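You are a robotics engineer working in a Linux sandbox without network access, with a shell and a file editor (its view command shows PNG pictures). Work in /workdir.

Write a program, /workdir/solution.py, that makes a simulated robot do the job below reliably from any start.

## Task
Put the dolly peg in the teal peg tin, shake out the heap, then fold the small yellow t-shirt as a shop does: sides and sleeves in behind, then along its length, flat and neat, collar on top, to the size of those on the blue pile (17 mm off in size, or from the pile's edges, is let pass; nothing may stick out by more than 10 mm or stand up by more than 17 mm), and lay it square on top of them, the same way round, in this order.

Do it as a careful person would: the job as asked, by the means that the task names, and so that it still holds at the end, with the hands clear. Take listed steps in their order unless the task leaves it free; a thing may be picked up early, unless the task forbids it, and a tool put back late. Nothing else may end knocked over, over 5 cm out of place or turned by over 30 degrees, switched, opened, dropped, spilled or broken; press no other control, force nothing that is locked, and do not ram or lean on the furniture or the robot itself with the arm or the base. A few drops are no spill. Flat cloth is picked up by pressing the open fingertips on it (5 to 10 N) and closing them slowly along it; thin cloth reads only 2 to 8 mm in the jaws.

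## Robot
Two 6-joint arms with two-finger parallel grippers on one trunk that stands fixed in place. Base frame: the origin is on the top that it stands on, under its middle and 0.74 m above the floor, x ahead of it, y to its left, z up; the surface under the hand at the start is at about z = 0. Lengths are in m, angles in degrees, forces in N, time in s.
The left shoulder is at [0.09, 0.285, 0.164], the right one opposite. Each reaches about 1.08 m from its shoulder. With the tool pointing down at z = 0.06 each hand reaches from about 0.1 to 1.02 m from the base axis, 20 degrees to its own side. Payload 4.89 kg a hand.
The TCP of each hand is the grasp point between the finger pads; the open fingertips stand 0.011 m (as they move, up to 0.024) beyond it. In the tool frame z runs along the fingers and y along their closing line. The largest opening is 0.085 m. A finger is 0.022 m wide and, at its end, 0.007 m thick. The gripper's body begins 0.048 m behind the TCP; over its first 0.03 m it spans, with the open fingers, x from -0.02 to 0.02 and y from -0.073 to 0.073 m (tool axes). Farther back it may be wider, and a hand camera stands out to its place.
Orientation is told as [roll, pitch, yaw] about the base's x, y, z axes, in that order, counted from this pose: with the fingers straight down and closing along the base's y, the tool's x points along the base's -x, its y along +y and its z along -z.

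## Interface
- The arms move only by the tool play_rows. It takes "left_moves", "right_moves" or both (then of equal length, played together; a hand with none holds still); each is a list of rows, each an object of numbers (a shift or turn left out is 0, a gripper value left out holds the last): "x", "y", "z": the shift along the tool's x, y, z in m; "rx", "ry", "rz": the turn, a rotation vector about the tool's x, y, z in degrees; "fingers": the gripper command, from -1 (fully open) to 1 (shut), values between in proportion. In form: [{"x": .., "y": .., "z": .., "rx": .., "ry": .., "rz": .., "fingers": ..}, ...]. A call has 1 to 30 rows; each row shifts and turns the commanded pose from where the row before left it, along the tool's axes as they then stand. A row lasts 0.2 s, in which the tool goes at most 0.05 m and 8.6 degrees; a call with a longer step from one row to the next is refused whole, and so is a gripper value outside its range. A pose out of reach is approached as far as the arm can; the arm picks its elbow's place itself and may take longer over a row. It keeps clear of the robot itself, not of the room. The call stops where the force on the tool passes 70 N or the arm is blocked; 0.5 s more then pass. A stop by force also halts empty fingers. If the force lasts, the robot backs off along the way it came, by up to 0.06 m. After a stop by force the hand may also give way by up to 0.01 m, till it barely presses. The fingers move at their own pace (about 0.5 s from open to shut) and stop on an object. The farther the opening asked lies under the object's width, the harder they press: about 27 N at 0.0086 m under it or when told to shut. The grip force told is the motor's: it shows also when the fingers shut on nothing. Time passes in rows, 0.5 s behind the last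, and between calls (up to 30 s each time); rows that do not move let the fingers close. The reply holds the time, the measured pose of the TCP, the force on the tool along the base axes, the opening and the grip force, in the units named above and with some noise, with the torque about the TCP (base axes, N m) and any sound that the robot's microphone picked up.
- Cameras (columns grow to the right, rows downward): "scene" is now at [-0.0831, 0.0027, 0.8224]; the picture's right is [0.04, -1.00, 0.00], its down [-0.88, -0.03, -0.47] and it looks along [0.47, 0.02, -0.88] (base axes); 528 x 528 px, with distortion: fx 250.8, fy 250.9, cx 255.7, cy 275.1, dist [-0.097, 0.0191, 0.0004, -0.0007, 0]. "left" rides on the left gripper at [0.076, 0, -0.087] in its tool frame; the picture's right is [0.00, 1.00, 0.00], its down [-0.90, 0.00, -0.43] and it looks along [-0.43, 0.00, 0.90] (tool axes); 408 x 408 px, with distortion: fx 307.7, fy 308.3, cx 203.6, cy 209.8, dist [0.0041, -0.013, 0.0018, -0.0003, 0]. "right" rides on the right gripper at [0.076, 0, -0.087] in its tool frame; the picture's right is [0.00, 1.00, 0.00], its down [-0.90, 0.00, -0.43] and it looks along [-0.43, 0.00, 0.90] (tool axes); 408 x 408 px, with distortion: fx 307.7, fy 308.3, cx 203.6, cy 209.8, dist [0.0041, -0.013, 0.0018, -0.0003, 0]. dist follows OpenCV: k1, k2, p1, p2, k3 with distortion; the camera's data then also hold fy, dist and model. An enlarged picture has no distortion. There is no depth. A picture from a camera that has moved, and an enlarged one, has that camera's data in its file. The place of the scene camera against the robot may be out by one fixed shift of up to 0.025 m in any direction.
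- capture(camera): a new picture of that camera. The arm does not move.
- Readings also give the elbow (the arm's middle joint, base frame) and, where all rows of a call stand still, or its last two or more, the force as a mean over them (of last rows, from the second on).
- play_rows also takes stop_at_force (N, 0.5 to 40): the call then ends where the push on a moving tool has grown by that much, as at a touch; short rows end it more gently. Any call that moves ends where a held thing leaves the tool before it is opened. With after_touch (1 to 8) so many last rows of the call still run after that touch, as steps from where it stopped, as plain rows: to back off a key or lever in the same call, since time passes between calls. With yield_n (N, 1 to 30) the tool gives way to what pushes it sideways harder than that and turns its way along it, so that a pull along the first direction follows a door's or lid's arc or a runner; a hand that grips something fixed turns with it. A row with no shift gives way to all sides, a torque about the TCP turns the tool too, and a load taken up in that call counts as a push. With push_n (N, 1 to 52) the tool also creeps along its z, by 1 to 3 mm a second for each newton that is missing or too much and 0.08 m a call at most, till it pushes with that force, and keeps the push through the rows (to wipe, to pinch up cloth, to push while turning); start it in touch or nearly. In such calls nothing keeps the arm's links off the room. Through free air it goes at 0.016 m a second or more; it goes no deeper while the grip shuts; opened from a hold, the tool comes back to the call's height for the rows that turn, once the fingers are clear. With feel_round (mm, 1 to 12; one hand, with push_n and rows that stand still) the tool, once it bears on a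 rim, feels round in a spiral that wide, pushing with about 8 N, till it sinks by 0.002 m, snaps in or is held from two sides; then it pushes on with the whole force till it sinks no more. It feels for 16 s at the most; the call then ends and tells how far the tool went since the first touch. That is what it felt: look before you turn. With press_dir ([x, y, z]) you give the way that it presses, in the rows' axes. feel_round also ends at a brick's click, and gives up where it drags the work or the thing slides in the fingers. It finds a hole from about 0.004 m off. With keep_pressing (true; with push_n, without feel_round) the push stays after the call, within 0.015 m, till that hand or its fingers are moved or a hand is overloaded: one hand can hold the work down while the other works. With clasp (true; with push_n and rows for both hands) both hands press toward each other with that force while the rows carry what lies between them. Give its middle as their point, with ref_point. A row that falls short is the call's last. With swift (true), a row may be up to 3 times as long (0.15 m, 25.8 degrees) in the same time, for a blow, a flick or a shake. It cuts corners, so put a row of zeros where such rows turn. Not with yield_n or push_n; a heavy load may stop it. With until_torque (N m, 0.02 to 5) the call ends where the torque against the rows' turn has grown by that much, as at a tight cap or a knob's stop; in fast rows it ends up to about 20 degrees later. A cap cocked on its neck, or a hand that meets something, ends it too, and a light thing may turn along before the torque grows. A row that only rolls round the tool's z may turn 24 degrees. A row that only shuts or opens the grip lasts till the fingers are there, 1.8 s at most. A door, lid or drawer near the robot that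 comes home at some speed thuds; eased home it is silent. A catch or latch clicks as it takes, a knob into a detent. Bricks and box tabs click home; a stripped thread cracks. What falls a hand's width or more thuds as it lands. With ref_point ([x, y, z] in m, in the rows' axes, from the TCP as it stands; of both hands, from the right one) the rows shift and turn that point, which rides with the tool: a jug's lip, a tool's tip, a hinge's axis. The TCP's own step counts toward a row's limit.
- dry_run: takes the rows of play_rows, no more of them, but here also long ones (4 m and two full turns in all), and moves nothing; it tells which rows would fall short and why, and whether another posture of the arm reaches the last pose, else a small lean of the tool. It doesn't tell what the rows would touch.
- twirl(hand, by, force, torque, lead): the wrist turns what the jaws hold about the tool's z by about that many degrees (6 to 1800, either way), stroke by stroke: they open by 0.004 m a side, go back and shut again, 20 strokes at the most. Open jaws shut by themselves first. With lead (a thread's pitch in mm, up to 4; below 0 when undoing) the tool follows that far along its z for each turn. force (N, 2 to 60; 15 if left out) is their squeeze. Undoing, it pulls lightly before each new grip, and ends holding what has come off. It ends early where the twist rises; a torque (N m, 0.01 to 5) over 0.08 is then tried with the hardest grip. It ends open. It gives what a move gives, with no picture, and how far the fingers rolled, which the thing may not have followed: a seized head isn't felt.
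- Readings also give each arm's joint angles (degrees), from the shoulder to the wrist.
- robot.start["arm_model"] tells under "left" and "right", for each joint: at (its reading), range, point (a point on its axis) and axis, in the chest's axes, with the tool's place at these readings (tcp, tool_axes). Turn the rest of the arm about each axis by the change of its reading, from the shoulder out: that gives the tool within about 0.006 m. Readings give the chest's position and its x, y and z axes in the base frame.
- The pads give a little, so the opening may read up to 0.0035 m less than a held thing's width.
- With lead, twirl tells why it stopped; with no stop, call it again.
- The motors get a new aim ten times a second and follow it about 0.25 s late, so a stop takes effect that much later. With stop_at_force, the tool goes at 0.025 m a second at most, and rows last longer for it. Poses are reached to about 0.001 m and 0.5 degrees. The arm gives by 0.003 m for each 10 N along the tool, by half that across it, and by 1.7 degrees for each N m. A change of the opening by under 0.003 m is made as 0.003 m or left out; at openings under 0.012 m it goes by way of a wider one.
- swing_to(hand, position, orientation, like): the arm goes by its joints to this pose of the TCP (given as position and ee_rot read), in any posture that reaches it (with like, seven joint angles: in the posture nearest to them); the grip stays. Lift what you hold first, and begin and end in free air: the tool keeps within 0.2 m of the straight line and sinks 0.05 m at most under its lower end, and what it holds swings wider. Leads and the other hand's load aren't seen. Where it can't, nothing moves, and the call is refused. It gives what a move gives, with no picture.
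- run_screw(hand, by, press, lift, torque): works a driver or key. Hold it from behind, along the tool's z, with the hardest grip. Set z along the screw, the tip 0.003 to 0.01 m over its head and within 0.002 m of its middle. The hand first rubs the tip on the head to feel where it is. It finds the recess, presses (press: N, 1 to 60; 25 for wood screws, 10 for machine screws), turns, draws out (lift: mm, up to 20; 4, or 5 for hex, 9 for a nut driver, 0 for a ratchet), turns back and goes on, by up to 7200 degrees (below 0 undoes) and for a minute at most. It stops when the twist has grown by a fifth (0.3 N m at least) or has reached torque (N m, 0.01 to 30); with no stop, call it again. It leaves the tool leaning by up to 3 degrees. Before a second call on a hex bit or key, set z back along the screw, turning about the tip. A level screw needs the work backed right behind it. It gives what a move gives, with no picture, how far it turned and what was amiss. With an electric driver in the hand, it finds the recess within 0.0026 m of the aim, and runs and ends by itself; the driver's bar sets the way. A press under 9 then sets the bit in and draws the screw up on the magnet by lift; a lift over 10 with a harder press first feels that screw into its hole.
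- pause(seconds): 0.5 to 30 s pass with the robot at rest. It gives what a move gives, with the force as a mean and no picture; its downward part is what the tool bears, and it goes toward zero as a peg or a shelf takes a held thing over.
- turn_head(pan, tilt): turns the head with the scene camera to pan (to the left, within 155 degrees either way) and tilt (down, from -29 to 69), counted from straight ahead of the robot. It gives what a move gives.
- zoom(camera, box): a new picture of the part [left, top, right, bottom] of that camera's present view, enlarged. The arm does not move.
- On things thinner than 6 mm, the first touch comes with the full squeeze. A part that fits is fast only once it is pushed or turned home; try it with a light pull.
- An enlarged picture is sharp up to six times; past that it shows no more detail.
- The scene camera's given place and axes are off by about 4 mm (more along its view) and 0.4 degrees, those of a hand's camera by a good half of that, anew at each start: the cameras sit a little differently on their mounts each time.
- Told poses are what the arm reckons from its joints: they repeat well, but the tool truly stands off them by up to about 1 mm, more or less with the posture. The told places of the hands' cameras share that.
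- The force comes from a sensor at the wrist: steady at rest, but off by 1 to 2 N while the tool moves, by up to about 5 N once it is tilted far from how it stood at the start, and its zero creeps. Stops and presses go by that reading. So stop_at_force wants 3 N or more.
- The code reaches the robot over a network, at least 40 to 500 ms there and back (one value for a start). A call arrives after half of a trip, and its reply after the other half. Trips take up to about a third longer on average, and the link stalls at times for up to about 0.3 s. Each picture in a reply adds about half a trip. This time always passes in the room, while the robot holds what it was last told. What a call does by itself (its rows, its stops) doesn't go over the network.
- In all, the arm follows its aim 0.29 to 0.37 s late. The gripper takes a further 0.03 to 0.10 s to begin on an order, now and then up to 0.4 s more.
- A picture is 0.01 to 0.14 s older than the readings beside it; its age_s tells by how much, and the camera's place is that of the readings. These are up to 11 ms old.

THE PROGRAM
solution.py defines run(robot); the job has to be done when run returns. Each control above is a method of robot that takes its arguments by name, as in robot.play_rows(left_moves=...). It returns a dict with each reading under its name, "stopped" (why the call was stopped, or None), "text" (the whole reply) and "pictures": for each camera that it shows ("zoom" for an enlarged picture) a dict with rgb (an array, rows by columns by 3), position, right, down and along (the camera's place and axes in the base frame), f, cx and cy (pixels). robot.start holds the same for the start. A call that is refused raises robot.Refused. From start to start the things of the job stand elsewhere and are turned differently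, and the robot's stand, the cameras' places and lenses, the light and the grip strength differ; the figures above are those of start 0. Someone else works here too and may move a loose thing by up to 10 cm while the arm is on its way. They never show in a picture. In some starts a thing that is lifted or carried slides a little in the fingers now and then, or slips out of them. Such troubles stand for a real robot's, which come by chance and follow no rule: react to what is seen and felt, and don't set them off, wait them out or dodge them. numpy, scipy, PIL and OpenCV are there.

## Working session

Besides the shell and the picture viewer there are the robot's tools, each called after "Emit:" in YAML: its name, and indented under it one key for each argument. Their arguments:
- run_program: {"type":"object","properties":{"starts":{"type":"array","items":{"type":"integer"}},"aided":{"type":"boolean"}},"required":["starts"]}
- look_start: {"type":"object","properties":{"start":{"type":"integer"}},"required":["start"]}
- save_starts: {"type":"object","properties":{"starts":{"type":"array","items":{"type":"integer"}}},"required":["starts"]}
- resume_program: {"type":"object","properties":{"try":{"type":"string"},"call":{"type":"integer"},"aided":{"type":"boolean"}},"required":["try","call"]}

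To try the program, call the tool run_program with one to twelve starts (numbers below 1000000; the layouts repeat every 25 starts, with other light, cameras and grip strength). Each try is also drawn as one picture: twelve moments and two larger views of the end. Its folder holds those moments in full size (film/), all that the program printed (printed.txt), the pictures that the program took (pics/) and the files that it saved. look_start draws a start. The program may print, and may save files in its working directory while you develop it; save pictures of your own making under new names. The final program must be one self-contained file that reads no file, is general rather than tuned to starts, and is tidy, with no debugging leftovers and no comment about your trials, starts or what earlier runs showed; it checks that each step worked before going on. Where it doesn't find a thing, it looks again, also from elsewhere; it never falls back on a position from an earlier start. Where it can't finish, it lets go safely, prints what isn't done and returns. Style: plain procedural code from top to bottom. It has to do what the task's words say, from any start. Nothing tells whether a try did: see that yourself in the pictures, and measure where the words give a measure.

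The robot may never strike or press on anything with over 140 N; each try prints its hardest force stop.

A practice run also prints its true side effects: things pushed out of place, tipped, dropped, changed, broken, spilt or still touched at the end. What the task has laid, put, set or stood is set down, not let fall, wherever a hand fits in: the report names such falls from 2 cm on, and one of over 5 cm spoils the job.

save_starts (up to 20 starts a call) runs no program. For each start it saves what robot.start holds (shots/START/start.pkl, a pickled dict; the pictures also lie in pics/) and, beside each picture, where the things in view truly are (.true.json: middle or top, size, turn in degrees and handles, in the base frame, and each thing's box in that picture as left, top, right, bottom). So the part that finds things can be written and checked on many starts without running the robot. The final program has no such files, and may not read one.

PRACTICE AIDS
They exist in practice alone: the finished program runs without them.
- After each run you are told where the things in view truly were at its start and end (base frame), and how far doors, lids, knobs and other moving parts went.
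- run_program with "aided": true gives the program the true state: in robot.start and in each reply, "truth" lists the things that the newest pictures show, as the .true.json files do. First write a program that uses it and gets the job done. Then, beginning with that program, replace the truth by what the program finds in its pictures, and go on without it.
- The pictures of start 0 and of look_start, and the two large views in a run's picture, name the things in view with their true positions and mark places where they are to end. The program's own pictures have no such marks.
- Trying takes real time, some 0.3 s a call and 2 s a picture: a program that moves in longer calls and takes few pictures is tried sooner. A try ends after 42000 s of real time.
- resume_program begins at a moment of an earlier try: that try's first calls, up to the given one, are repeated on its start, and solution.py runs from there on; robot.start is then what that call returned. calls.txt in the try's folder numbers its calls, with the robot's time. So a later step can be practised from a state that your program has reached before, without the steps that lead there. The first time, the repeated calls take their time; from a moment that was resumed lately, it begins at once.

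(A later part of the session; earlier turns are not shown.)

```bash
cd /workdir && cat p2_sight.py p3_shirt.py
```

```text
# ---------------------------------------------------------------- seeing

CELL = 0.0015
MAP_ORIGIN = np.array([-0.12, -0.75])
MAP_SHAPE = (680, 950)


def project(pic, points):
    d = np.asarray(points, np.float32) - np.asarray(pic['position'], np.float32)
    depth = np.maximum(d @ np.asarray(pic['along'], np.float32), 1e-3)
    x, y = d @ np.asarray(pic['right'], np.float32) / depth, d @ np.asarray(pic['down'], np.float32) / depth
    if pic.get('dist') is not None:
        k1, k2, p1, p2, k3 = map(float, pic['dist'])
        r2 = np.minimum(x * x + y * y, 2.5)
        s = 1 + r2 * (k1 + r2 * (k2 + r2 * k3))
        x, y = x * s + 2 * p1 * x * y + p2 * (r2 + 2 * x * x), y * s + p1 * (r2 + 2 * y * y) + 2 * p2 * x * y
    return np.stack([pic['cx'] + pic['f'] * x, pic['cy'] + pic.get('fy', pic['f']) * y], -1).astype(np.float32)


def to_cell(xy):
    return (np.asarray(xy, float) - MAP_ORIGIN) / CELL


def to_xy(cell):
    return MAP_ORIGIN + CELL * np.asarray(cell, float)


def value_at(image, xy):
    cells = np.clip(np.round(to_cell(xy)).astype(int), 0, np.array(MAP_SHAPE) - 1)
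    return image[cells[..., 0], cells[..., 1]]


def top_view(pic, z=0.003):
    """The picture redrawn as a map of the plane at that height."""
    xy = to_xy(np.stack(np.mgrid[0:MAP_SHAPE[0]:5, 0:MAP_SHAPE[1]:5] + 2.0, -1))
    uv = project(pic, np.concatenate([xy, np.full_like(xy[..., :1], z)], -1))
    uv = cv2.resize(uv, MAP_SHAPE[::-1], interpolation=cv2.INTER_LINEAR)
    return cv2.remap(np.ascontiguousarray(pic['rgb']), uv[..., 0], uv[..., 1], cv2.INTER_LINEAR)


def table_white(view):
    px = view[::4, ::4].reshape(-1, 3).astype(np.float32)
    px = px[px.min(1) > 0.72 * px.max(1)]
    px = px[px.sum(1) > 0.6 * np.percentile(px.sum(1), 95)]
    return np.median(px, 0)


def ratios(view, white=None):
    """Blue to green, green to red and brightness, all 1 on the bare table."""
    white = table_white(view) if white is None else white
    c = (cv2.GaussianBlur(view.astype(np.float32), (0, 0), 0.7) + 3) / (white + 3)
    return c[..., 2] / c[..., 1], c[..., 1] / c[..., 0], c[..., 1]


def largest(mask):
    labels, count = ndimage.label(mask)
    return labels == 1 + np.argmax(np.bincount(labels.ravel())[1:]) if count else mask


def grown(mask, cells):
    return cv2.dilate(mask.astype(np.uint8), cv2.getStructuringElement(cv2.MORPH_ELLIPSE, (2 * cells + 1,) * 2)) > 0


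def area(mask):
    return mask.sum() * CELL ** 2


def shirt_mask(view, white=None):
    bg, gr, light = ratios(view, white)
    core = (bg < 0.58) & (gr > 0.66) & (gr < 1.05) & (light > 0.3)
    core[int(to_cell((0.8, 0))[0]):] = False
    core = largest(ndimage.binary_opening(core, iterations=2))
    return ndimage.binary_fill_holes(ndimage.binary_propagation(core, mask=core | (bg < 0.68) & grown(core, 3)))


def pile_mask(view, white):
    bg, gr, _ = ratios(view, white)
    return ndimage.binary_fill_holes(largest(ndimage.binary_opening((bg > 1.17) & (gr > 1.2), iterations=2)))


def outline(mask):
    if area(mask) < 0.002:
        raise Trouble('what was looked for is not in the picture')
    contours, _ = cv2.findContours(mask.astype(np.uint8), cv2.RETR_EXTERNAL, cv2.CHAIN_APPROX_NONE)
    return to_xy(max(contours, key=cv2.contourArea)[:, 0, ::-1])


def rim(points, step=0.003):
    """Evenly spaced points of a closed line, with their outward normals."""
    closed = np.vstack([points, points[:1]])
    run = np.r_[0, np.cumsum(np.linalg.norm(np.diff(closed, axis=0), axis=1))]
    p = np.stack([np.interp(np.arange(0, run[-1], step), run, closed[:, k]) for k in (0, 1)], 1)
    if np.sum(p[:, 0] * np.roll(p[:, 1], -1) - p[:, 1] * np.roll(p[:, 0], -1)) < 0:
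        p = p[::-1]
    t = np.roll(p, -2, 0) - np.roll(p, 2, 0)
    t /= np.maximum(np.linalg.norm(t, axis=1, keepdims=True), 1e-9)
    return p, np.stack([t[:, 1], -t[:, 0]], 1)


def joined(half, other):
    """Closed line of one half and the mirror image of another."""
    return np.vstack([half, np.array(other)[::-1] * [-1, 1]])


def settle_pose(shape, edge, pose):
    """Draws the shape's outline onto the seen one; gives the pose and how well each of its points lies."""
    (q, m), (p, n) = shape, edge
    tree = spatial.cKDTree(np.c_[p, 0.02 * n])
    pose = np.array(pose, float)
    for reach in (0.015, 0.01, 0.007, 0.005, 0.005):
        x, normal = on_table(pose, q), m @ frame_of(pose)
        gap, j = tree.query(np.c_[x, 0.02 * normal])
        weight = np.exp(-0.25 * (gap / (reach + 0.003)) ** 2) * (gap < 3 * reach + 0.005)
        arm = x - x.mean(0)
        a = np.c_[normal, arm[:, 0] * normal[:, 1] - arm[:, 1] * normal[:, 0]] * weight[:, None]
        b = np.sum((p[j] - x) * normal, 1) * weight
        dx, dy, turn = np.linalg.solve(a.T @ a + np.diag([0.1, 0.1, 0.002]), a.T @ b)
        arm = pose[:2] - x.mean(0)
        pose += [dx - turn * arm[1], dy + turn * arm[0], np.degrees(turn)]
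    gap, _ = tree.query(np.c_[on_table(pose, q), 0.02 * m @ frame_of(pose)])
    return pose, np.exp(-0.5 * (gap / 0.009) ** 2)


def find_pose(shape, edge, worth):
    """Best lie of the shape on the seen outline, which may show only a part of it."""
    (q, m), (p, n) = shape, edge
    found = []
    for angle in range(0, 360, 6):
        frame = frame_of((0, 0, angle))
        i, j = np.nonzero((m[::2] @ frame) @ n[::2].T > 0.93)
        cells = np.round((p[::2][j] - (q[::2] @ frame)[i] - p.mean(0)) / 0.008).astype(int) + 100
        votes = np.bincount(np.clip(cells, 0, 199) @ [200, 1], worth[::2][i], 40000).reshape(200, 200)
        votes = cv2.GaussianBlur(votes.astype(np.float32), (0, 0), 1.0)
        best = np.unravel_index(np.argmax(votes), votes.shape)
        found.append((votes[best], np.r_[p.mean(0) + (np.array(best) - 100) * 0.008, angle]))
    fits = [settle_pose(shape, edge, pose) for _, pose in sorted(found, key=lambda f: -f[0])[:12]]
    return max(fits, key=lambda fit: fit[1] @ worth)


def inward_from(mask, tip, reach=0.035):
    points = to_xy(np.argwhere(mask))
    return unit(points[np.linalg.norm(points - tip, axis=1) < reach].mean(0) - tip)


def corners_of(mask):
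    return cv2.approxPolyDP(cv2.convexHull(outline(mask).astype(np.float32)), 0.012, True)[:, 0].astype(float)


def farthest(points, room, places):
    """The one of the points that lies farthest from those places and leaves room for the fingers."""
    gaps = np.min([np.linalg.norm(points - place, axis=1) for place in places], 0)
    return points[np.argmax(gaps - 10 * np.maximum(0.03 - value_at(room, points), 0))]


def viewpoint(xy, height, slant=0.0, reverse=False):
    """Stance whose camera, at that height, sees the place clear of the fingers, slanting away from the robot."""
    s = stance((0, 0), 0, 180 * reverse, OPEN, (slant + (15.0 if reverse else -15.0), 0))
    s[:3] = [xy[0] - height * np.tan(np.radians(slant)), xy[1], height] - tool_axes(s) @ [0.076, 0, -0.087 - TIP]
    return s


def trued(pic, camera):
    """The picture with its camera's axes put right."""
    names = ('right', 'down', 'along')
    axes = NOW['mount'].get(camera, np.eye(3)) @ np.array([pic[name] for name in names])
    return dict(pic, **dict(zip(names, axes)))


def picture(robot, camera):
    pic = trued(heard(robot.capture(camera=camera))['pictures'][camera], camera)
    tr()
    return pic


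def close_up(robot, camera, pic, point, size):
    """Enlarged picture of a square of that size round the point."""
    middle = project(pic, point)
    half = min(0.5 * size * pic['f'] / np.linalg.norm(np.asarray(point) - pic['position']), len(pic['rgb']) / 2)
    middle = np.clip(middle, half, len(pic['rgb']) - half)
    box = [int(v) for v in np.r_[middle - half, middle + half]]
    return trued(heard(robot.zoom(camera=camera, box=box))['pictures']['zoom'], camera)


def true_camera(robot, pic, mask):
    """Sees the shirt from the same place with the camera upside down: half of the difference is the mount's error."""
    seen = to_xy(np.argwhere(mask)).mean(0)
    move(robot, {'left': [viewpoint(*OVERVIEW, True)]})
    middle = (seen + to_xy(np.argwhere(shirt_mask(top_view(picture(robot, 'left'))))).mean(0)) / 2
    axes = np.array([pic[name] for name in ('right', 'down', 'along')])
    rays = [axes @ unit(np.r_[xy, 0] - pic['position']) for xy in (middle, seen)]
    say('MOUNT', (middle - seen).round(4))
    if np.linalg.norm(middle - seen) < 0.012:
        NOW['mount']['left'] = Rotation.from_rotvec(np.cross(*rays)).as_matrix()


def free_room(view, mask):
    """Distance from each place to the nearest other thing or edge of the table; below zero beyond that."""
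    bg, gr, light = ratios(view)
    bare = (np.abs(bg - 1) < 0.15) & (np.abs(gr - 1) < 0.1) & (light > 0.45)
    labels, _ = ndimage.label(~largest(ndimage.binary_closing(bare | grown(mask, 6), iterations=2)))
    taken = (labels > 0) & (np.bincount(labels.ravel())[labels] * CELL ** 2 > 0.002)
    return CELL * (ndimage.distance_transform_edt(~taken) - ndimage.distance_transform_edt(taken))


def fitted(shape, mask):
    """Pose of the shape on the mask, how well each of its points lies and how well all of it does."""
    u, v = np.abs(shape[0]).T
    worth = np.where(v < 0.21, np.where((u < 0.075) & (v < 0.1), 2.0, 1.0), 0.45)
    pose, good = find_pose(shape, rim(outline(mask)), worth)
    return pose, good, good @ worth / worth.sum()


def parts(good, side):
    """How well the parts of the shirt's outline lie, with those of one side."""
    u, v = SHIRT[0].T * [[side], [1]]
    where = {'neck': (np.abs(u) < 0.07) & (v < 0.03), 'hem': (v > 0.425) & (u > 0), 'shoulder': (u > 0.07) & (u < 0.135) & (v < 0.06),
             'sleeve': u > 0.16, 'flank': (u > 0.15) & (v > 0.2) & (v < 0.42)}
    return {name: float(good[points].mean()) for name, points in where.items()}


def front_shows(pic, pose):
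    """Whether the seam of a deep neckline runs below the back of the collar."""
    uv = np.stack(np.mgrid[-90:90, 0:110], -1) / 1000
    px = project(pic, np.dstack([on_table(pose, uv), np.full(uv.shape[:2], 0.004)]))
    shade = np.log(cv2.remap(np.ascontiguousarray(pic['rgb']), px[..., 0], px[..., 1], cv2.INTER_LINEAR)[..., :2].sum(2) + 10.0)
    uu, mixed, vv = (ndimage.gaussian_filter(shade - shade.mean(), 1.3, order) for order in ((2, 0), (1, 1), (0, 2)))
    grain = np.median(np.abs(uu[40:140, 35:]) + np.abs(vv[40:140, 35:]))
    shift, half, depth, skew = (a.reshape(-1, 1) for a in np.mgrid[-8:9:2, 45:66:3, 30:90:1.5, -12:13:4])
    t = np.linspace(-0.85, 0.85, 60)
    drop = (1 - t ** 2) ** 0.7
    u, v = 90 + shift + half * t + skew * drop, 14 + depth * drop
    du, dv = np.gradient(u, axis=1), np.gradient(v, axis=1)
    i, j = np.round(u).astype(int), np.round(v).astype(int)
    dark = (uu[i, j] * dv ** 2 - 2 * mixed[i, j] * du * dv + vv[i, j] * du ** 2) / (du ** 2 + dv ** 2) / grain
    seam = np.clip(dark, -1, 5).reshape(-1, 3, 20).mean(2).min(1).max()
    say('SEAM %.2f' % seam)
    return seam > 1.2


def side_to_take(pose, good, score, mask):
    """The side whose shoulder and hem's corner both lie free, or 0; the collar has to lie toward the left hand."""
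    found = [(0, 0)]
    for side in (1, -1):
        fit, corner = parts(good, side), on_shirt(pose, hem_corner(pose, mask, side)) * [side, 1]
        known = score > 0.42 or score > 0.36 and fit['neck'] > 0.4
        if known and -15 < wrapped(pose[2]) < 165 and 0.04 < corner[0] < 0.22 and 0.3 < corner[1] < 0.47:
            found.append((fit['shoulder'] + fit['sleeve'], side))
    return max(found)[1]


def look_at(robot, hand, xy, size, z, shift=0.0, reverse=False):
    """Enlarged picture of a square of that size from nearly straight above, and the table's colour in it."""
    height = min(size + 0.1, 0.62)
    slant = max(0, np.degrees(np.arctan((xy[0] - 0.25 - 0.3 * (0.95 - height)) / height)))
    travel(robot, {hand: viewpoint(xy + [0, shift], height, slant, reverse)})
    pic = picture(robot, hand)
    return close_up(robot, hand, pic, np.r_[xy, z], size), table_white(top_view(pic))


def relief(pics, xy, base):
    """Heights of those places over the base: where two pictures taken side by side show the same there."""
    greys = [np.log(pic['rgb'][..., :2].sum(2, dtype=np.float32) + 10) for pic in pics]
    weaves = [cv2.GaussianBlur(grey, (0, 0), 1) - cv2.GaussianBlur(grey, (0, 0), 6) for grey in greys]
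    levels, match = np.arange(-0.004, 0.07, 0.001), []
    for z in levels:
        pixels = [project(pic, np.dstack([xy, np.full(xy.shape[:2], base + z)])) for pic in pics]
        a, b = (cv2.remap(weave, px[..., 0], px[..., 1], cv2.INTER_LINEAR) for weave, px in zip(weaves, pixels))
        ab, aa, bb = (cv2.GaussianBlur(product, (0, 0), 2) for product in (a * b, a * a, b * b))
        match.append(cv2.GaussianBlur(ab / np.sqrt(aa * bb + 1e-12), (0, 0), 2.5))
    return np.where(np.max(match, 0) > 0.6, levels[np.argmax(match, 0)], np.nan)


def misfit(shape, pose, mask):
    """The widest gap between the shirt's outline and the shape's."""
    gaps = spatial.distance.cdist(on_shirt(pose, outline(mask)), shape[0])
    return max(gaps.min(0).max(), gaps.min(1).max())


def find_pile(robot):
    """Pose of the top shirt of the pile: the mean of two views with the camera either way up."""
    for xy in ((0.22, -0.21), (0.3, -0.35), (0.3, -0.05)):
        travel(robot, {'right': viewpoint(xy, 0.48)})
        mask = pile_mask(top_view(picture(robot, 'right'), 0.033), None)
        if area(mask) < 0.02:
            continue
        fits = []
        for reverse in (True, False):
            zoom, white = look_at(robot, 'right', outline(mask).mean(0), 0.32, 0.033, 0, reverse)
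            fits.append(fitted(PACKET, pile_mask(top_view(zoom, 0.033), white)))
        change = np.r_[fits[1][0][:2] - fits[0][0][:2], wrapped(fits[1][0][2] - fits[0][0][2])]
        say('PILE', fits[0][0].round(4), change.round(4), fits[0][2], fits[1][2])
        if min(fit[2] for fit in fits) > 0.6 and (np.abs(change) < [0.015, 0.015, 5]).all():
            pose = fits[0][0] + change / 2
            return np.r_[pose[:2], wrapped(pose[2])]
    raise Trouble('the blue pile is nowhere to be seen')
```

```bash
cd /workdir && cat p4_cloth.py
```

```text
# ---------------------------------------------------------------- handling cloth

LENGTH = 0.428          # of the shirt, from the tips of the collar to the hem
HALF_BODY = 0.153
HALF_SHIRT = [(0.012, 0.012), (0.033, 0.008), (0.052, 0.0), (0.064, 0.013), (0.133, 0.045), (0.19, 0.08),
              (0.243, 0.12), (0.19, 0.195), (HALF_BODY, 0.183), (HALF_BODY, LENGTH)]
FOLDED_WIDTH, FOLDED_LENGTH = 0.189, 0.229
HALF_STRIP = HALF_SHIRT[:4] + [(FOLDED_WIDTH / 2, 0.027), (FOLDED_WIDTH / 2, LENGTH)]
HALF_PACKET = HALF_STRIP[:5] + [(FOLDED_WIDTH / 2, FOLDED_LENGTH)]
SHIRT, STRIP, PACKET = (rim(joined(half, half)) for half in (HALF_SHIRT, HALF_STRIP, HALF_PACKET))
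FOLDED_ONCE = {1: rim(joined(HALF_STRIP, HALF_SHIRT)), -1: rim(joined(HALF_SHIRT, HALF_STRIP))}
SPREAD = rim(np.array([(-0.03, -0.04), (0.27, 0.09), (0.27, 0.34), (-0.03, 0.47)]))
PILE_TOP = 0.042
AIRY = np.array([0.47, 0.0])        # over the free middle of the table
OVERVIEW = (0.445, 0.0), 0.63, 18


def holds(hand):
    return opening(hand) > 0.0012


def check_hold(*hands):
    if not all(holds(hand) for hand in hands):
        raise Trouble('the cloth is not in the fingers')


def slide_of(s, still):
    """How far the hand goes along its closing line as it shuts, so that the finger toward that direction stands still."""
    return 0.5 * s[6] * np.round(tool_axes(s)[:2, 1] @ still)


def poised(s, still, thickness):
    """The open hand just over the cloth, before a pinch that is to end at the stance."""
    line, start = tool_axes(s)[:, 1], s.copy()
    start[:3] += [0, 0, max(thickness, (s[6] + 0.007) * abs(line[2])) + 0.005] - slide_of(s, still) * line
    return start


def pinch(robot, grips, others=None, thickness=0.003, least=0.0012, curl=0):
    """Presses the open fingertips on the cloth and closes them along it, till each hand has at least so much of it.

    A grip is a stance and a direction: the finger on that side stays on the stance's place and the other one
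    comes to it, so that the cloth on that side is not pulled along. With no direction both fingers move."""
    travel(robot, {**(others or {}), **{hand: poised(*grip, thickness) for hand, grip in grips.items()}})
    for attempt in range(3):
        rows = {}
        for hand, (s, still) in grips.items():
            miss = tool_axes(s).T @ (poised(s, still, thickness) - standing(hand))[:3] + [0, 0, 0.005]
            slide = {'y': float(slide_of(s, still) / 4)}
            rows[hand] = [dict(zip('xyz', miss.tolist())), {'z': 0.0}, {'z': 0.0}, {'z': 0.0}, slide]
            closing = row_between(s, varied(s, lean=s[4:6] + curl / 3 * still)) + [0, slide['y'], 0, 0, 0, 0]
            rows[hand] += [dict(as_row(closing), fingers=fingers(s[6] * part)) for part in (0.75, 0.5, 0.25)] + [{'fingers': 1.0}]
        stopped = play(robot, rows, push_n=7)['stopped']
        for hand, (s, _) in grips.items():
            NOW['aim'][hand] = varied(s, width=0)
        move(robot, {hand: [varied(s, z=s[2] + 0.012, width=0)] for hand, (s, _) in grips.items()})
        say('GRIP', attempt, least, [(hand, round(s[6], 3), opening(hand)) for hand, (s, _) in grips.items()])
        grips = {hand: (varied(s, s[:2] + 0.004 * still, width=s[6] + 0.008), still)
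                 for hand, (s, still) in grips.items() if stopped or opening(hand) < least}
        if not grips:
            return
        starts = {hand: poised(*grip, thickness) for hand, grip in grips.items()}
        move(robot, {hand: [varied(standing(hand), z=s[2] - 0.004, width=0.02), varied(s, z=s[2] - 0.004), s] for hand, s in starts.items()})
    raise Trouble('the fingers do not get hold of the cloth')


def spot_within(mask, corner):
    return corner + 0.018 * inward_from(mask, corner)


def survey(robot, others=None):
    """Picture of the work place from above, with the shirt's mask and the room round it."""
    travel(robot, {'left': viewpoint(*OVERVIEW), **(others or {})})
    pic = picture(robot, 'left')
    view = top_view(pic)
    mask = shirt_mask(view)
    return pic, mask, free_room(view, mask)


def shake(robot, stances):
    bobs = (-0.08, -0.08, 0.01, 0.01, -0.08, -0.08, 0, 0)
    move(robot, {hand: [varied(s, z=s[2] + bob) for bob in bobs] for hand, s in stances.items()}, step=0.14, swift=True)


def find_shirt(robot):
    """The place where the shirt is widest, with its mask."""
    for hand, xy in (('left', (0.2, 0.17)), ('left', (0.42, 0)), ('right', (0.25, -0.25)), ('right', (0.45, -0.4)), ('left', (0.4, 0.35))):
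        travel(robot, {hand: viewpoint(xy, 0.52, 8)})
        mask = shirt_mask(top_view(picture(robot, hand), 0.03))
        if area(mask) > 0.008:
            depth = ndimage.distance_transform_edt(mask)
            cells = np.argwhere(depth > 0.6 * depth.max())
            return to_xy(cells[np.argmin(np.linalg.norm(cells - cells.mean(0), axis=1))])
    raise Trouble('the shirt is nowhere to be seen')


def hoist(robot):
    """Takes the top of the heap, shakes it out and trails it over the free part of the table."""
    spot = find_shirt(robot)
    say('HEAP', spot.round(3))
    travel(robot, {'left': stance(spot, 0.08, 0, 0.04)}, 0.14)
    for z in (0.07, 0.052, 0.034, 0):
        move(robot, {'left': [stance(spot, z, 0, 0.04)]}, stop_at_force=3)
        if NOW['reply']['stopped'] or not z:
            pinch(robot, {'left': (varied(standing('left'), width=0.04), np.zeros(2))})
        else:
            move(robot, {'left': [stance(spot, z, 0, 0)]})
        if holds('left'):
            break
    high, end = stance((0.5, 0.14), 0.47, 0, 0), stance((0.52, -0.3), 0.012, 0, 0)
    move(robot, {'left': [stance(spot + 0.04 * unit(AIRY - spot), 0.26, 0, 0), high]})
    shake(robot, {'left': high})
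    check_hold('left')
    move(robot, {'left': [end, varied(end, width=0.05)]})


def bar(middle, z, line, lean=(0.0, 0.0), splay=0.0):
    """The taut line between the hands: its middle, height, direction to the left hand, and how the hands lean."""
    return np.array([middle[0], middle[1], z, line, lean[0], lean[1], splay], float)


def end_of(b, hand, span):
    pitch, roll = SIDE[hand] * b[6] - b[4:6] @ heading(b[3]), b[4:6] @ heading(b[3] + 90)
    return leaning(b[:2] + SIDE[hand] * span / 2 * heading(b[3]), b[2] + 0.011 * np.sin(np.radians(abs(pitch))), b[3], pitch, roll, 0)


def ways_along(route, span, turns=None):
    return turned({hand: [end_of(b, hand, span) for b in route] for hand in HANDS}, turns or dict.fromkeys(HANDS, 0))


def turned(ways, turns):
    return {hand: [varied(s, yaw=s[3] + turns[hand]) for s in way] for hand, way in ways.items()}


def easy_turns(ways):
    """Turns of the hands against the line that point their cameras apart, if the wrists allow it."""
    turns = {'left': 180, 'right': 0}
    for hand, way in turned(ways, turns).items():
        rolls = np.unwrap([wrist_roll(hand, s) for s in way], period=360)
        turns[hand] += 180 * (np.abs(rolls).max() > 160)
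    return turns


def all_in_reach(robot, ways, width=0.04, still=(0, 0)):
    """Whether the hands can pinch at the start of their ways and follow them."""
    return in_reach(robot, {hand: over(hand, poised(varied(way[0], width=width), still, 0)) + way for hand, way in ways.items()})


def line_between(spots):
    gap = spots['left'] - spots['right']
    return (spots['left'] + spots['right']) / 2, (bearing(gap) + 90) % 360 - 90, np.linalg.norm(gap)


def left_first(a, b):
    """Whether the first of two spots is the one for the left hand."""
    outward = sum(unit((a + b) / 2 - [0.06, 0.42 * side]) for side in (1, -1))
    return wrapped(bearing(a - b) - bearing(outward)) > 0


def shared_out(pair, to_left):
    return dict(zip(HANDS, pair if to_left else pair[::-1]))


def places(room, points, angles, ample, handled):
    """For each direction of the collar the pose in which the points have most room, the best first.

    The handled points are kept within the reach of both arms."""
    middles = np.stack(np.mgrid[0.36:0.62:0.01, -0.14:0.18:0.01], -1).reshape(-1, 2)
    found = []
    for rank, angle in enumerate(angles):
        necks, frame = middles + LENGTH / 2 * heading(angle), frame_of((0, 0, angle))
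        clear = value_at(room, necks[:, None] + points @ frame).min(1)
        reach = np.linalg.norm(np.abs(necks[:, None] + handled @ frame) - [0.06, -0.42], axis=2).max(1)
        scores = np.minimum(clear, ample) - 0.05 * np.linalg.norm(middles - AIRY, axis=1) - 0.002 * rank - 0.4 * np.maximum(reach - 0.77, 0)
        if clear[np.argmax(scores)] > -0.01:
            found.append((scores.max(), np.r_[necks[np.argmax(scores)], angle]))
    say('places', [(round(s, 3), p.round(2).tolist()) for s, p in found])
    return [pose for _, pose in sorted(found, key=lambda f: -f[0])]


def stroked(way, onward, length=0.036):
    """The way, and then: the fingers open, stroke the cloth that they held out flat, and rise."""
    last = varied(way[-1], width=0.03)
    away = varied(last, last[:2] + length * onward, last[2] + 0.001, lean=last[4:6] - onward * (onward @ last[4:6]))
    return way + [last, last, away, varied(away, z=away[2] + 0.04)]


def put_down(robot, ways, step):
    """Follows stroked ways, and makes sure that the cloth was held until the fingers opened."""
    move(robot, {hand: way[:-4] for hand, way in ways.items()}, step=step)
    check_hold(*HANDS)
    move(robot, {hand: way[-4:] for hand, way in ways.items()}, step=0.025)


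def plan_trail(robot, spots, layings, depth, longest, leans):
    """The first of the layings that the arms can do, with the routes of the line between the hands up and down.

    A laying is the shirt's pose to be, the line's middle at the end and the way that it goes."""
    middle, line, _ = line_between(spots)
    for target, end, onward in layings:
        rise = [bar(middle, z, line) for z in (0.0, 0.06)] + [bar((middle + AIRY) / 2, 0.65 * depth, line)]
        rise += [bar(AIRY, depth + 0.01, angle) for angle in np.linspace(line, target[2], 2 + int(abs(line - target[2]) // 35))[1:]]
        for lean in leans:
            path = ((depth + 0.02, depth, 25), (depth - 0.08, depth - 0.11, 25), (0.015, 0.028, lean), (0, 0.028, lean), (0, 0.012, lean))
            fall = [bar(end - back * onward, z, target[2], -by * onward) for back, z, by in path]
            turns = easy_turns(ways_along(rise + fall, longest))
            ways = ways_along(rise[:1] + rise[2:] + fall[:2] + fall[-1:], longest + 0.01, turns)
            if all_in_reach(robot, {hand: stroked(way, onward, 0.055) for hand, way in ways.items()}):
                return target, onward, rise, fall, turns
    raise Trouble('the hands cannot reach all the way with the shirt')


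def trail_out(robot, spots, layings, depth, longest=None, leans=(25, 8), holding=None):
    """Pinches the shirt at two spots, lifts it by the line between them and trails it out on the table.

    It hangs so deep; where a longest span is given it is drawn taut first. A hand may be holding its spot already."""
    span = line_between(spots)[2]
    target, onward, rise, fall, turns = plan_trail(robot, spots, layings, depth, longest or span, leans)
    width, least = (0.04, 0.0012) if longest else (0.046, 0.0027)
    grips = {hand: (varied(way[0], width=width), np.zeros(2)) for hand, way in ways_along(rise, span, turns).items() if hand not in (holding or {})}
    pinch(robot, grips, holding, least=least)
    move(robot, ways_along(rise[1:], span, turns))
    check_hold(*HANDS)
    if longest:
        move(robot, ways_along(rise[-1:], longest + 0.04, turns), step=0.005, stop_at_force=3)
        span = np.linalg.norm((standing('left') - standing('right'))[:2]) - 0.01
    else:
        span += 0.004
    snap(robot, 'hang')
    put_down(robot, {hand: stroked(way, onward, 0.045) for hand, way in ways_along(fall, span, turns).items()}, 0.045)
    return target


def spread(robot, mask, room, corner):
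    """Lays the shirt out between a corner and the end farthest from it; unless that lies free, it is hung out first."""
    far = farthest(corners_of(mask), room, [corner])
    pair, holding = (spot_within(mask, far), spot_within(mask, corner)), None
    if np.linalg.norm(far - corner) > 0.45:
        spots = shared_out(pair, left_first(*pair))
    else:
        grip = stance(pair[1], 0, easy_yaw('right', pair[1], bearing(pair[1] - corner)), 0.04)
        pinch(robot, {'right': (grip, np.zeros(2))})
        high, held = stance((0.47, 0.09), 0.53, 90, 0, (12, 15)), stance((0.55, -0.53), 0.05, 90, 0)
        move(robot, {'right': [varied(grip, (grip[:2] + high[:2]) / 2, 0.22, width=0), high, held]})
        check_hold('right')
        holding = {'right': held}
        pic, mask, room = survey(robot, holding)
        spots = {'left': spot_within(mask, farthest(outline(mask), room, [held[:2]])), 'right': held[:2]}
        keep('trail', top_view(pic), [spots['left']])
    targets = places(room, SPREAD[0][::6], (148, 142, 154, 135), 0.02, np.array([(0.15, LENGTH / 2)]))
    trail_out(robot, spots, [(t, on_table(t, (0, LENGTH / 2)), -frame_of(t)[0]) for t in targets], 0.29, 0.49, (5,), holding)


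def hem_corner(pose, mask, side):
    edge = outline(mask)
    return edge[np.argmax(on_shirt(pose, edge) @ [side, 1])]


def lay_open(robot, pose, mask, room, side, flip):
    """Lifts the shirt by the shoulder and the hem's corner of one side and trails it out, turned over if asked."""
    edge = outline(mask)
    top = edge[np.argmin(np.linalg.norm(edge - on_table(pose, (side * 0.133, 0.045)), axis=1))]
    spots = {'left': top + 0.018 * frame_of(pose)[1], 'right': spot_within(mask, hem_corner(pose, mask, side))}
    held = -side if flip else side
    points = SHIRT[0][held * SHIRT[0][:, 0] < 0.18][::6]
    targets = places(room, points, (110, 100, 120, 90, 130, 80), 0.04, np.array([(0, LENGTH / 2)]))
    trail_out(robot, spots, [(t, on_table(t, (held * 0.128, 0.235)), held * frame_of(t)[0]) for t in targets], 0.385, 0.38)


def fold_first_side(robot, pose, mask, room, side):
    """Lifts the open shirt, front up, along one fold, so that this side drops behind, and trails it out front down."""
    half = FOLDED_WIDTH / 2 - 0.0025
    corner = on_shirt(pose, hem_corner(pose, mask, side))
    spots = {'left': on_table(pose, (side * half, 0.046)), 'right': on_table(pose, corner - [side * (HALF_BODY - half + 0.007), 0.015])}
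    points = np.vstack([FOLDED_ONCE[-side][0][::6], STRIP[0][::6] - [0, 0.03]])
    targets = places(room, points, (135, 125, 145, 115, 105), 0.025, STRIP[0][::6])
    return trail_out(robot, spots, [(t, on_table(t, (-side * (half - 0.02), 0.229)), -side * frame_of(t)[0]) for t in targets], 0.335)


def fold_over(robot, edges, goals, inward, width, gap, thickness, landing, least, curl=0):
    """Takes two places on the cloth's edge from outside and carries them over to their goals.

    The outer fingers begin a gap beyond the edge; the thickness is the cloth's there, the landing its height at the goals."""
    to_left = left_first(*edges)
    line = bearing(inward) + 90 * np.sign(wrapped(bearing(edges[0] - edges[1]) - bearing(inward))) * (1 if to_left else -1)
    tilt = np.degrees(thickness / width)
    splays = (0, 10, 18) if np.linalg.norm(edges[0] - edges[1]) > 0.2 else (6, 12, 18, 26)
    for splay, heel in sorted(((splay, heel) for splay in splays for heel in (0, 8, -8, 16, -16)), key=lambda c: c[0] + abs(c[1])):
        ways = {}
        for hand, (edge, goal) in shared_out(list(zip(edges, goals)), to_left).items():
            start, end = edge + (width - gap) * inward, goal - (width - gap) * inward
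            radius = np.linalg.norm(end - start) / 2
            arc = ((0, 0, tilt), (0.05, 0.25 * radius + 0.008, tilt), (0.5, 0.85 * radius + landing / 2, 0),
                   (0.9, 0.25 * radius + landing + 0.006, -25), (1, landing + 0.008, -25))
            route = [bar(start + part * (end - start), z, line, lean * inward + heel * heading(line), splay) for part, z, lean in arc]
            ways[hand] = stroked([end_of(b, hand, 0) for b in route], inward)
        ways = turned(ways, easy_turns(ways))
        if all_in_reach(robot, ways, width + 0.02, inward):
            break
    else:
        raise Trouble('the hands cannot reach all the way through the fold')
    say('splay', splay, 'heel', heel)
    pinch(robot, {hand: (varied(way[0], width=width), inward) for hand, way in ways.items()}, thickness=thickness, least=least, curl=curl)
    snap(robot, 'pinched')
    put_down(robot, {hand: way[1:] for hand, way in ways.items()}, 0.03)


def edges_of(pose, mask, levels, axis=1):
    """Least and greatest u of the cloth at each level of v; with axis 0 the other way round."""
    uv = on_shirt(pose, outline(mask))
    found = [uv[np.abs(uv[:, axis] - level) < 0.004, 1 - axis] for level in levels]
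    return np.array([(f.min(), f.max()) if len(f) else (np.nan, np.nan) for f in found])


def fold_second_side(robot, pose, mask, side):
    """Folds the open side over by its sleeve and its hem's corner, to the pile's width from the first fold."""
    levels = np.arange(0.05, 0.41, 0.02)
    first = np.polyfit(levels, edges_of(pose, mask, levels)[:, int(side < 0)], 1)
    uv = on_shirt(pose, outline(mask))
    corner = on_shirt(pose, hem_corner(pose, mask, side))
    hem = corner[1] - 0.016
    spots = np.array([uv[np.argmax(side * uv[:, 0])], (edges_of(pose, mask, [hem])[0, int(side > 0)], hem)])
    creases = np.polyval(first, spots[:, 1]) + side * (FOLDED_WIDTH - np.array([0.007, 0.017]))
    goals = np.c_[2 * creases - spots[:, 0] + side * 0.004, spots[:, 1]]
    say('spots', spots.round(3).tolist(), 'goals', goals.round(3).tolist())
    fold_over(robot, on_table(pose, spots), on_table(pose, goals), -side * frame_of(pose)[0], 0.028, 0.004, 0.003, 0.006, 0.0012)


def fold_hem_up(robot, pose, mask):
    """Folds the strip along its length: the hem goes to just below the shoulders."""
    sides = edges_of(pose, mask, [LENGTH - 0.03])[0]
    across = sides + [0.02, -0.02]
    middle = edges_of(pose, mask, [0.05, 0.07, 0.09]).mean()
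    spots = np.c_[across, edges_of(pose, mask, across, 0)[:, 1]]
    goals = np.c_[across - across.mean() + middle, [0.028, 0.028]]
    say('spots', spots.round(3).tolist(), 'goals', goals.round(3).tolist())
    fold_over(robot, on_table(pose, spots), on_table(pose, goals), -frame_of(pose)[1], VAR['w3'], 0.005, 0.005, 0.01, 0.0027, VAR['curl'])


def lay_on_pile(robot, pose, mask, pile):
    """Lifts the folded shirt by its shoulders and its hem together and trails it onto the pile, which turns its front up.

    Both hands heel by the same angle all the way, so that the right arm's shoulder stays clear of the pile."""
    width, thickness = VAR['w4'], 0.009
    across = edges_of(pose, mask, [0.05, 0.07]).mean(0) + [0.02, -0.02]
    level = edges_of(pose, mask, across, 0)[:, 0].mean() - 0.006 + width
    length = edges_of(pose, mask, across * 0.7, 0)[:, 1].mean()
    span, down, onward = np.ptp(across), frame_of(pose)[1], -frame_of(pile)[1]
    line, last_line = pose[2] % 360 - 90, pile[2] + 90
    hang, end = length - level, level + (FOLDED_LENGTH - length) / 2
    high, near, tilt = PILE_TOP + hang + 0.04, end + hang + VAR['early'], np.degrees(thickness / width)
    say('across', across.round(3), 'level %.3f length %.3f' % (level, length))
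    steps = [(on_table(pose, (across.mean(), v)), z, line, lean) for v, z, lean in ((level, 0, tilt), (level + 0.01, 0.04, tilt), (length - 0.02, hang + 0.015, 0))]
    steps += [(AIRY - [0.05, 0.04], high, (line + last_line) / 2, 0), (on_table(pile, (0, 0)), high, last_line, 0)]
    steps += [(on_table(pile, (0, near)), high - 0.015, last_line, 10)] * 3
    for part, height, lean in ((0, 1.03, 10), (0.15, 0.98, 16), (0.36, 0.81, 26), (0.62, 0.55, 38), (0.85, 0.3, 50), (1, 0.024 / hang, 56)):
        steps += [(on_table(pile, (0, near + part * (end - near))), PILE_TOP + height * hang, last_line, lean * VAR['pitch'])]
    steps += [(on_table(pile, (0, end - by)), PILE_TOP + z, last_line, 56 * VAR['pitch']) for by, z in ((0, 0.024), (0, 0.024), (0.06, 0.03), (0.07, 0.08))]
    for heel, splay in [(heel, splay) for heel in (0, 10, 18, 26, 34) for splay in (3, 10, 18)]:
        route = [bar(xy, z, angle, (1 if k < 3 else -1) * lean * heading(angle - 90) - heel * heading(angle), splay) for k, (xy, z, angle, lean) in enumerate(steps)]
        ways = {hand: way[:-4] + [varied(s, width=0.024) for s in way[-4:]] for hand, way in ways_along(route, span).items()}
        ways = turned(ways, easy_turns(ways))
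        clear = arm_heading('right', ways['right'][8]) > 15 or heel > 25
        if clear and all_in_reach(robot, {hand: [way[k] for k in (0, 2, 3, 4, 8, 11, 13, 17)] for hand, way in ways.items()}, width, down):
            break
    else:
        raise Trouble('the hands cannot reach all the way to the pile')
    say('splay', splay, 'heel', heel)
    pinch(robot, {hand: (varied(way[0], width=width), down) for hand, way in ways.items()}, thickness=thickness, least=0.0045)
    move(robot, {hand: way[1:5] for hand, way in ways.items()}, step=0.04)
    check_hold(*HANDS)
    snap(robot, 'carry')
    put_down(robot, {hand: way[5:] for hand, way in ways.items()}, 0.03)
```

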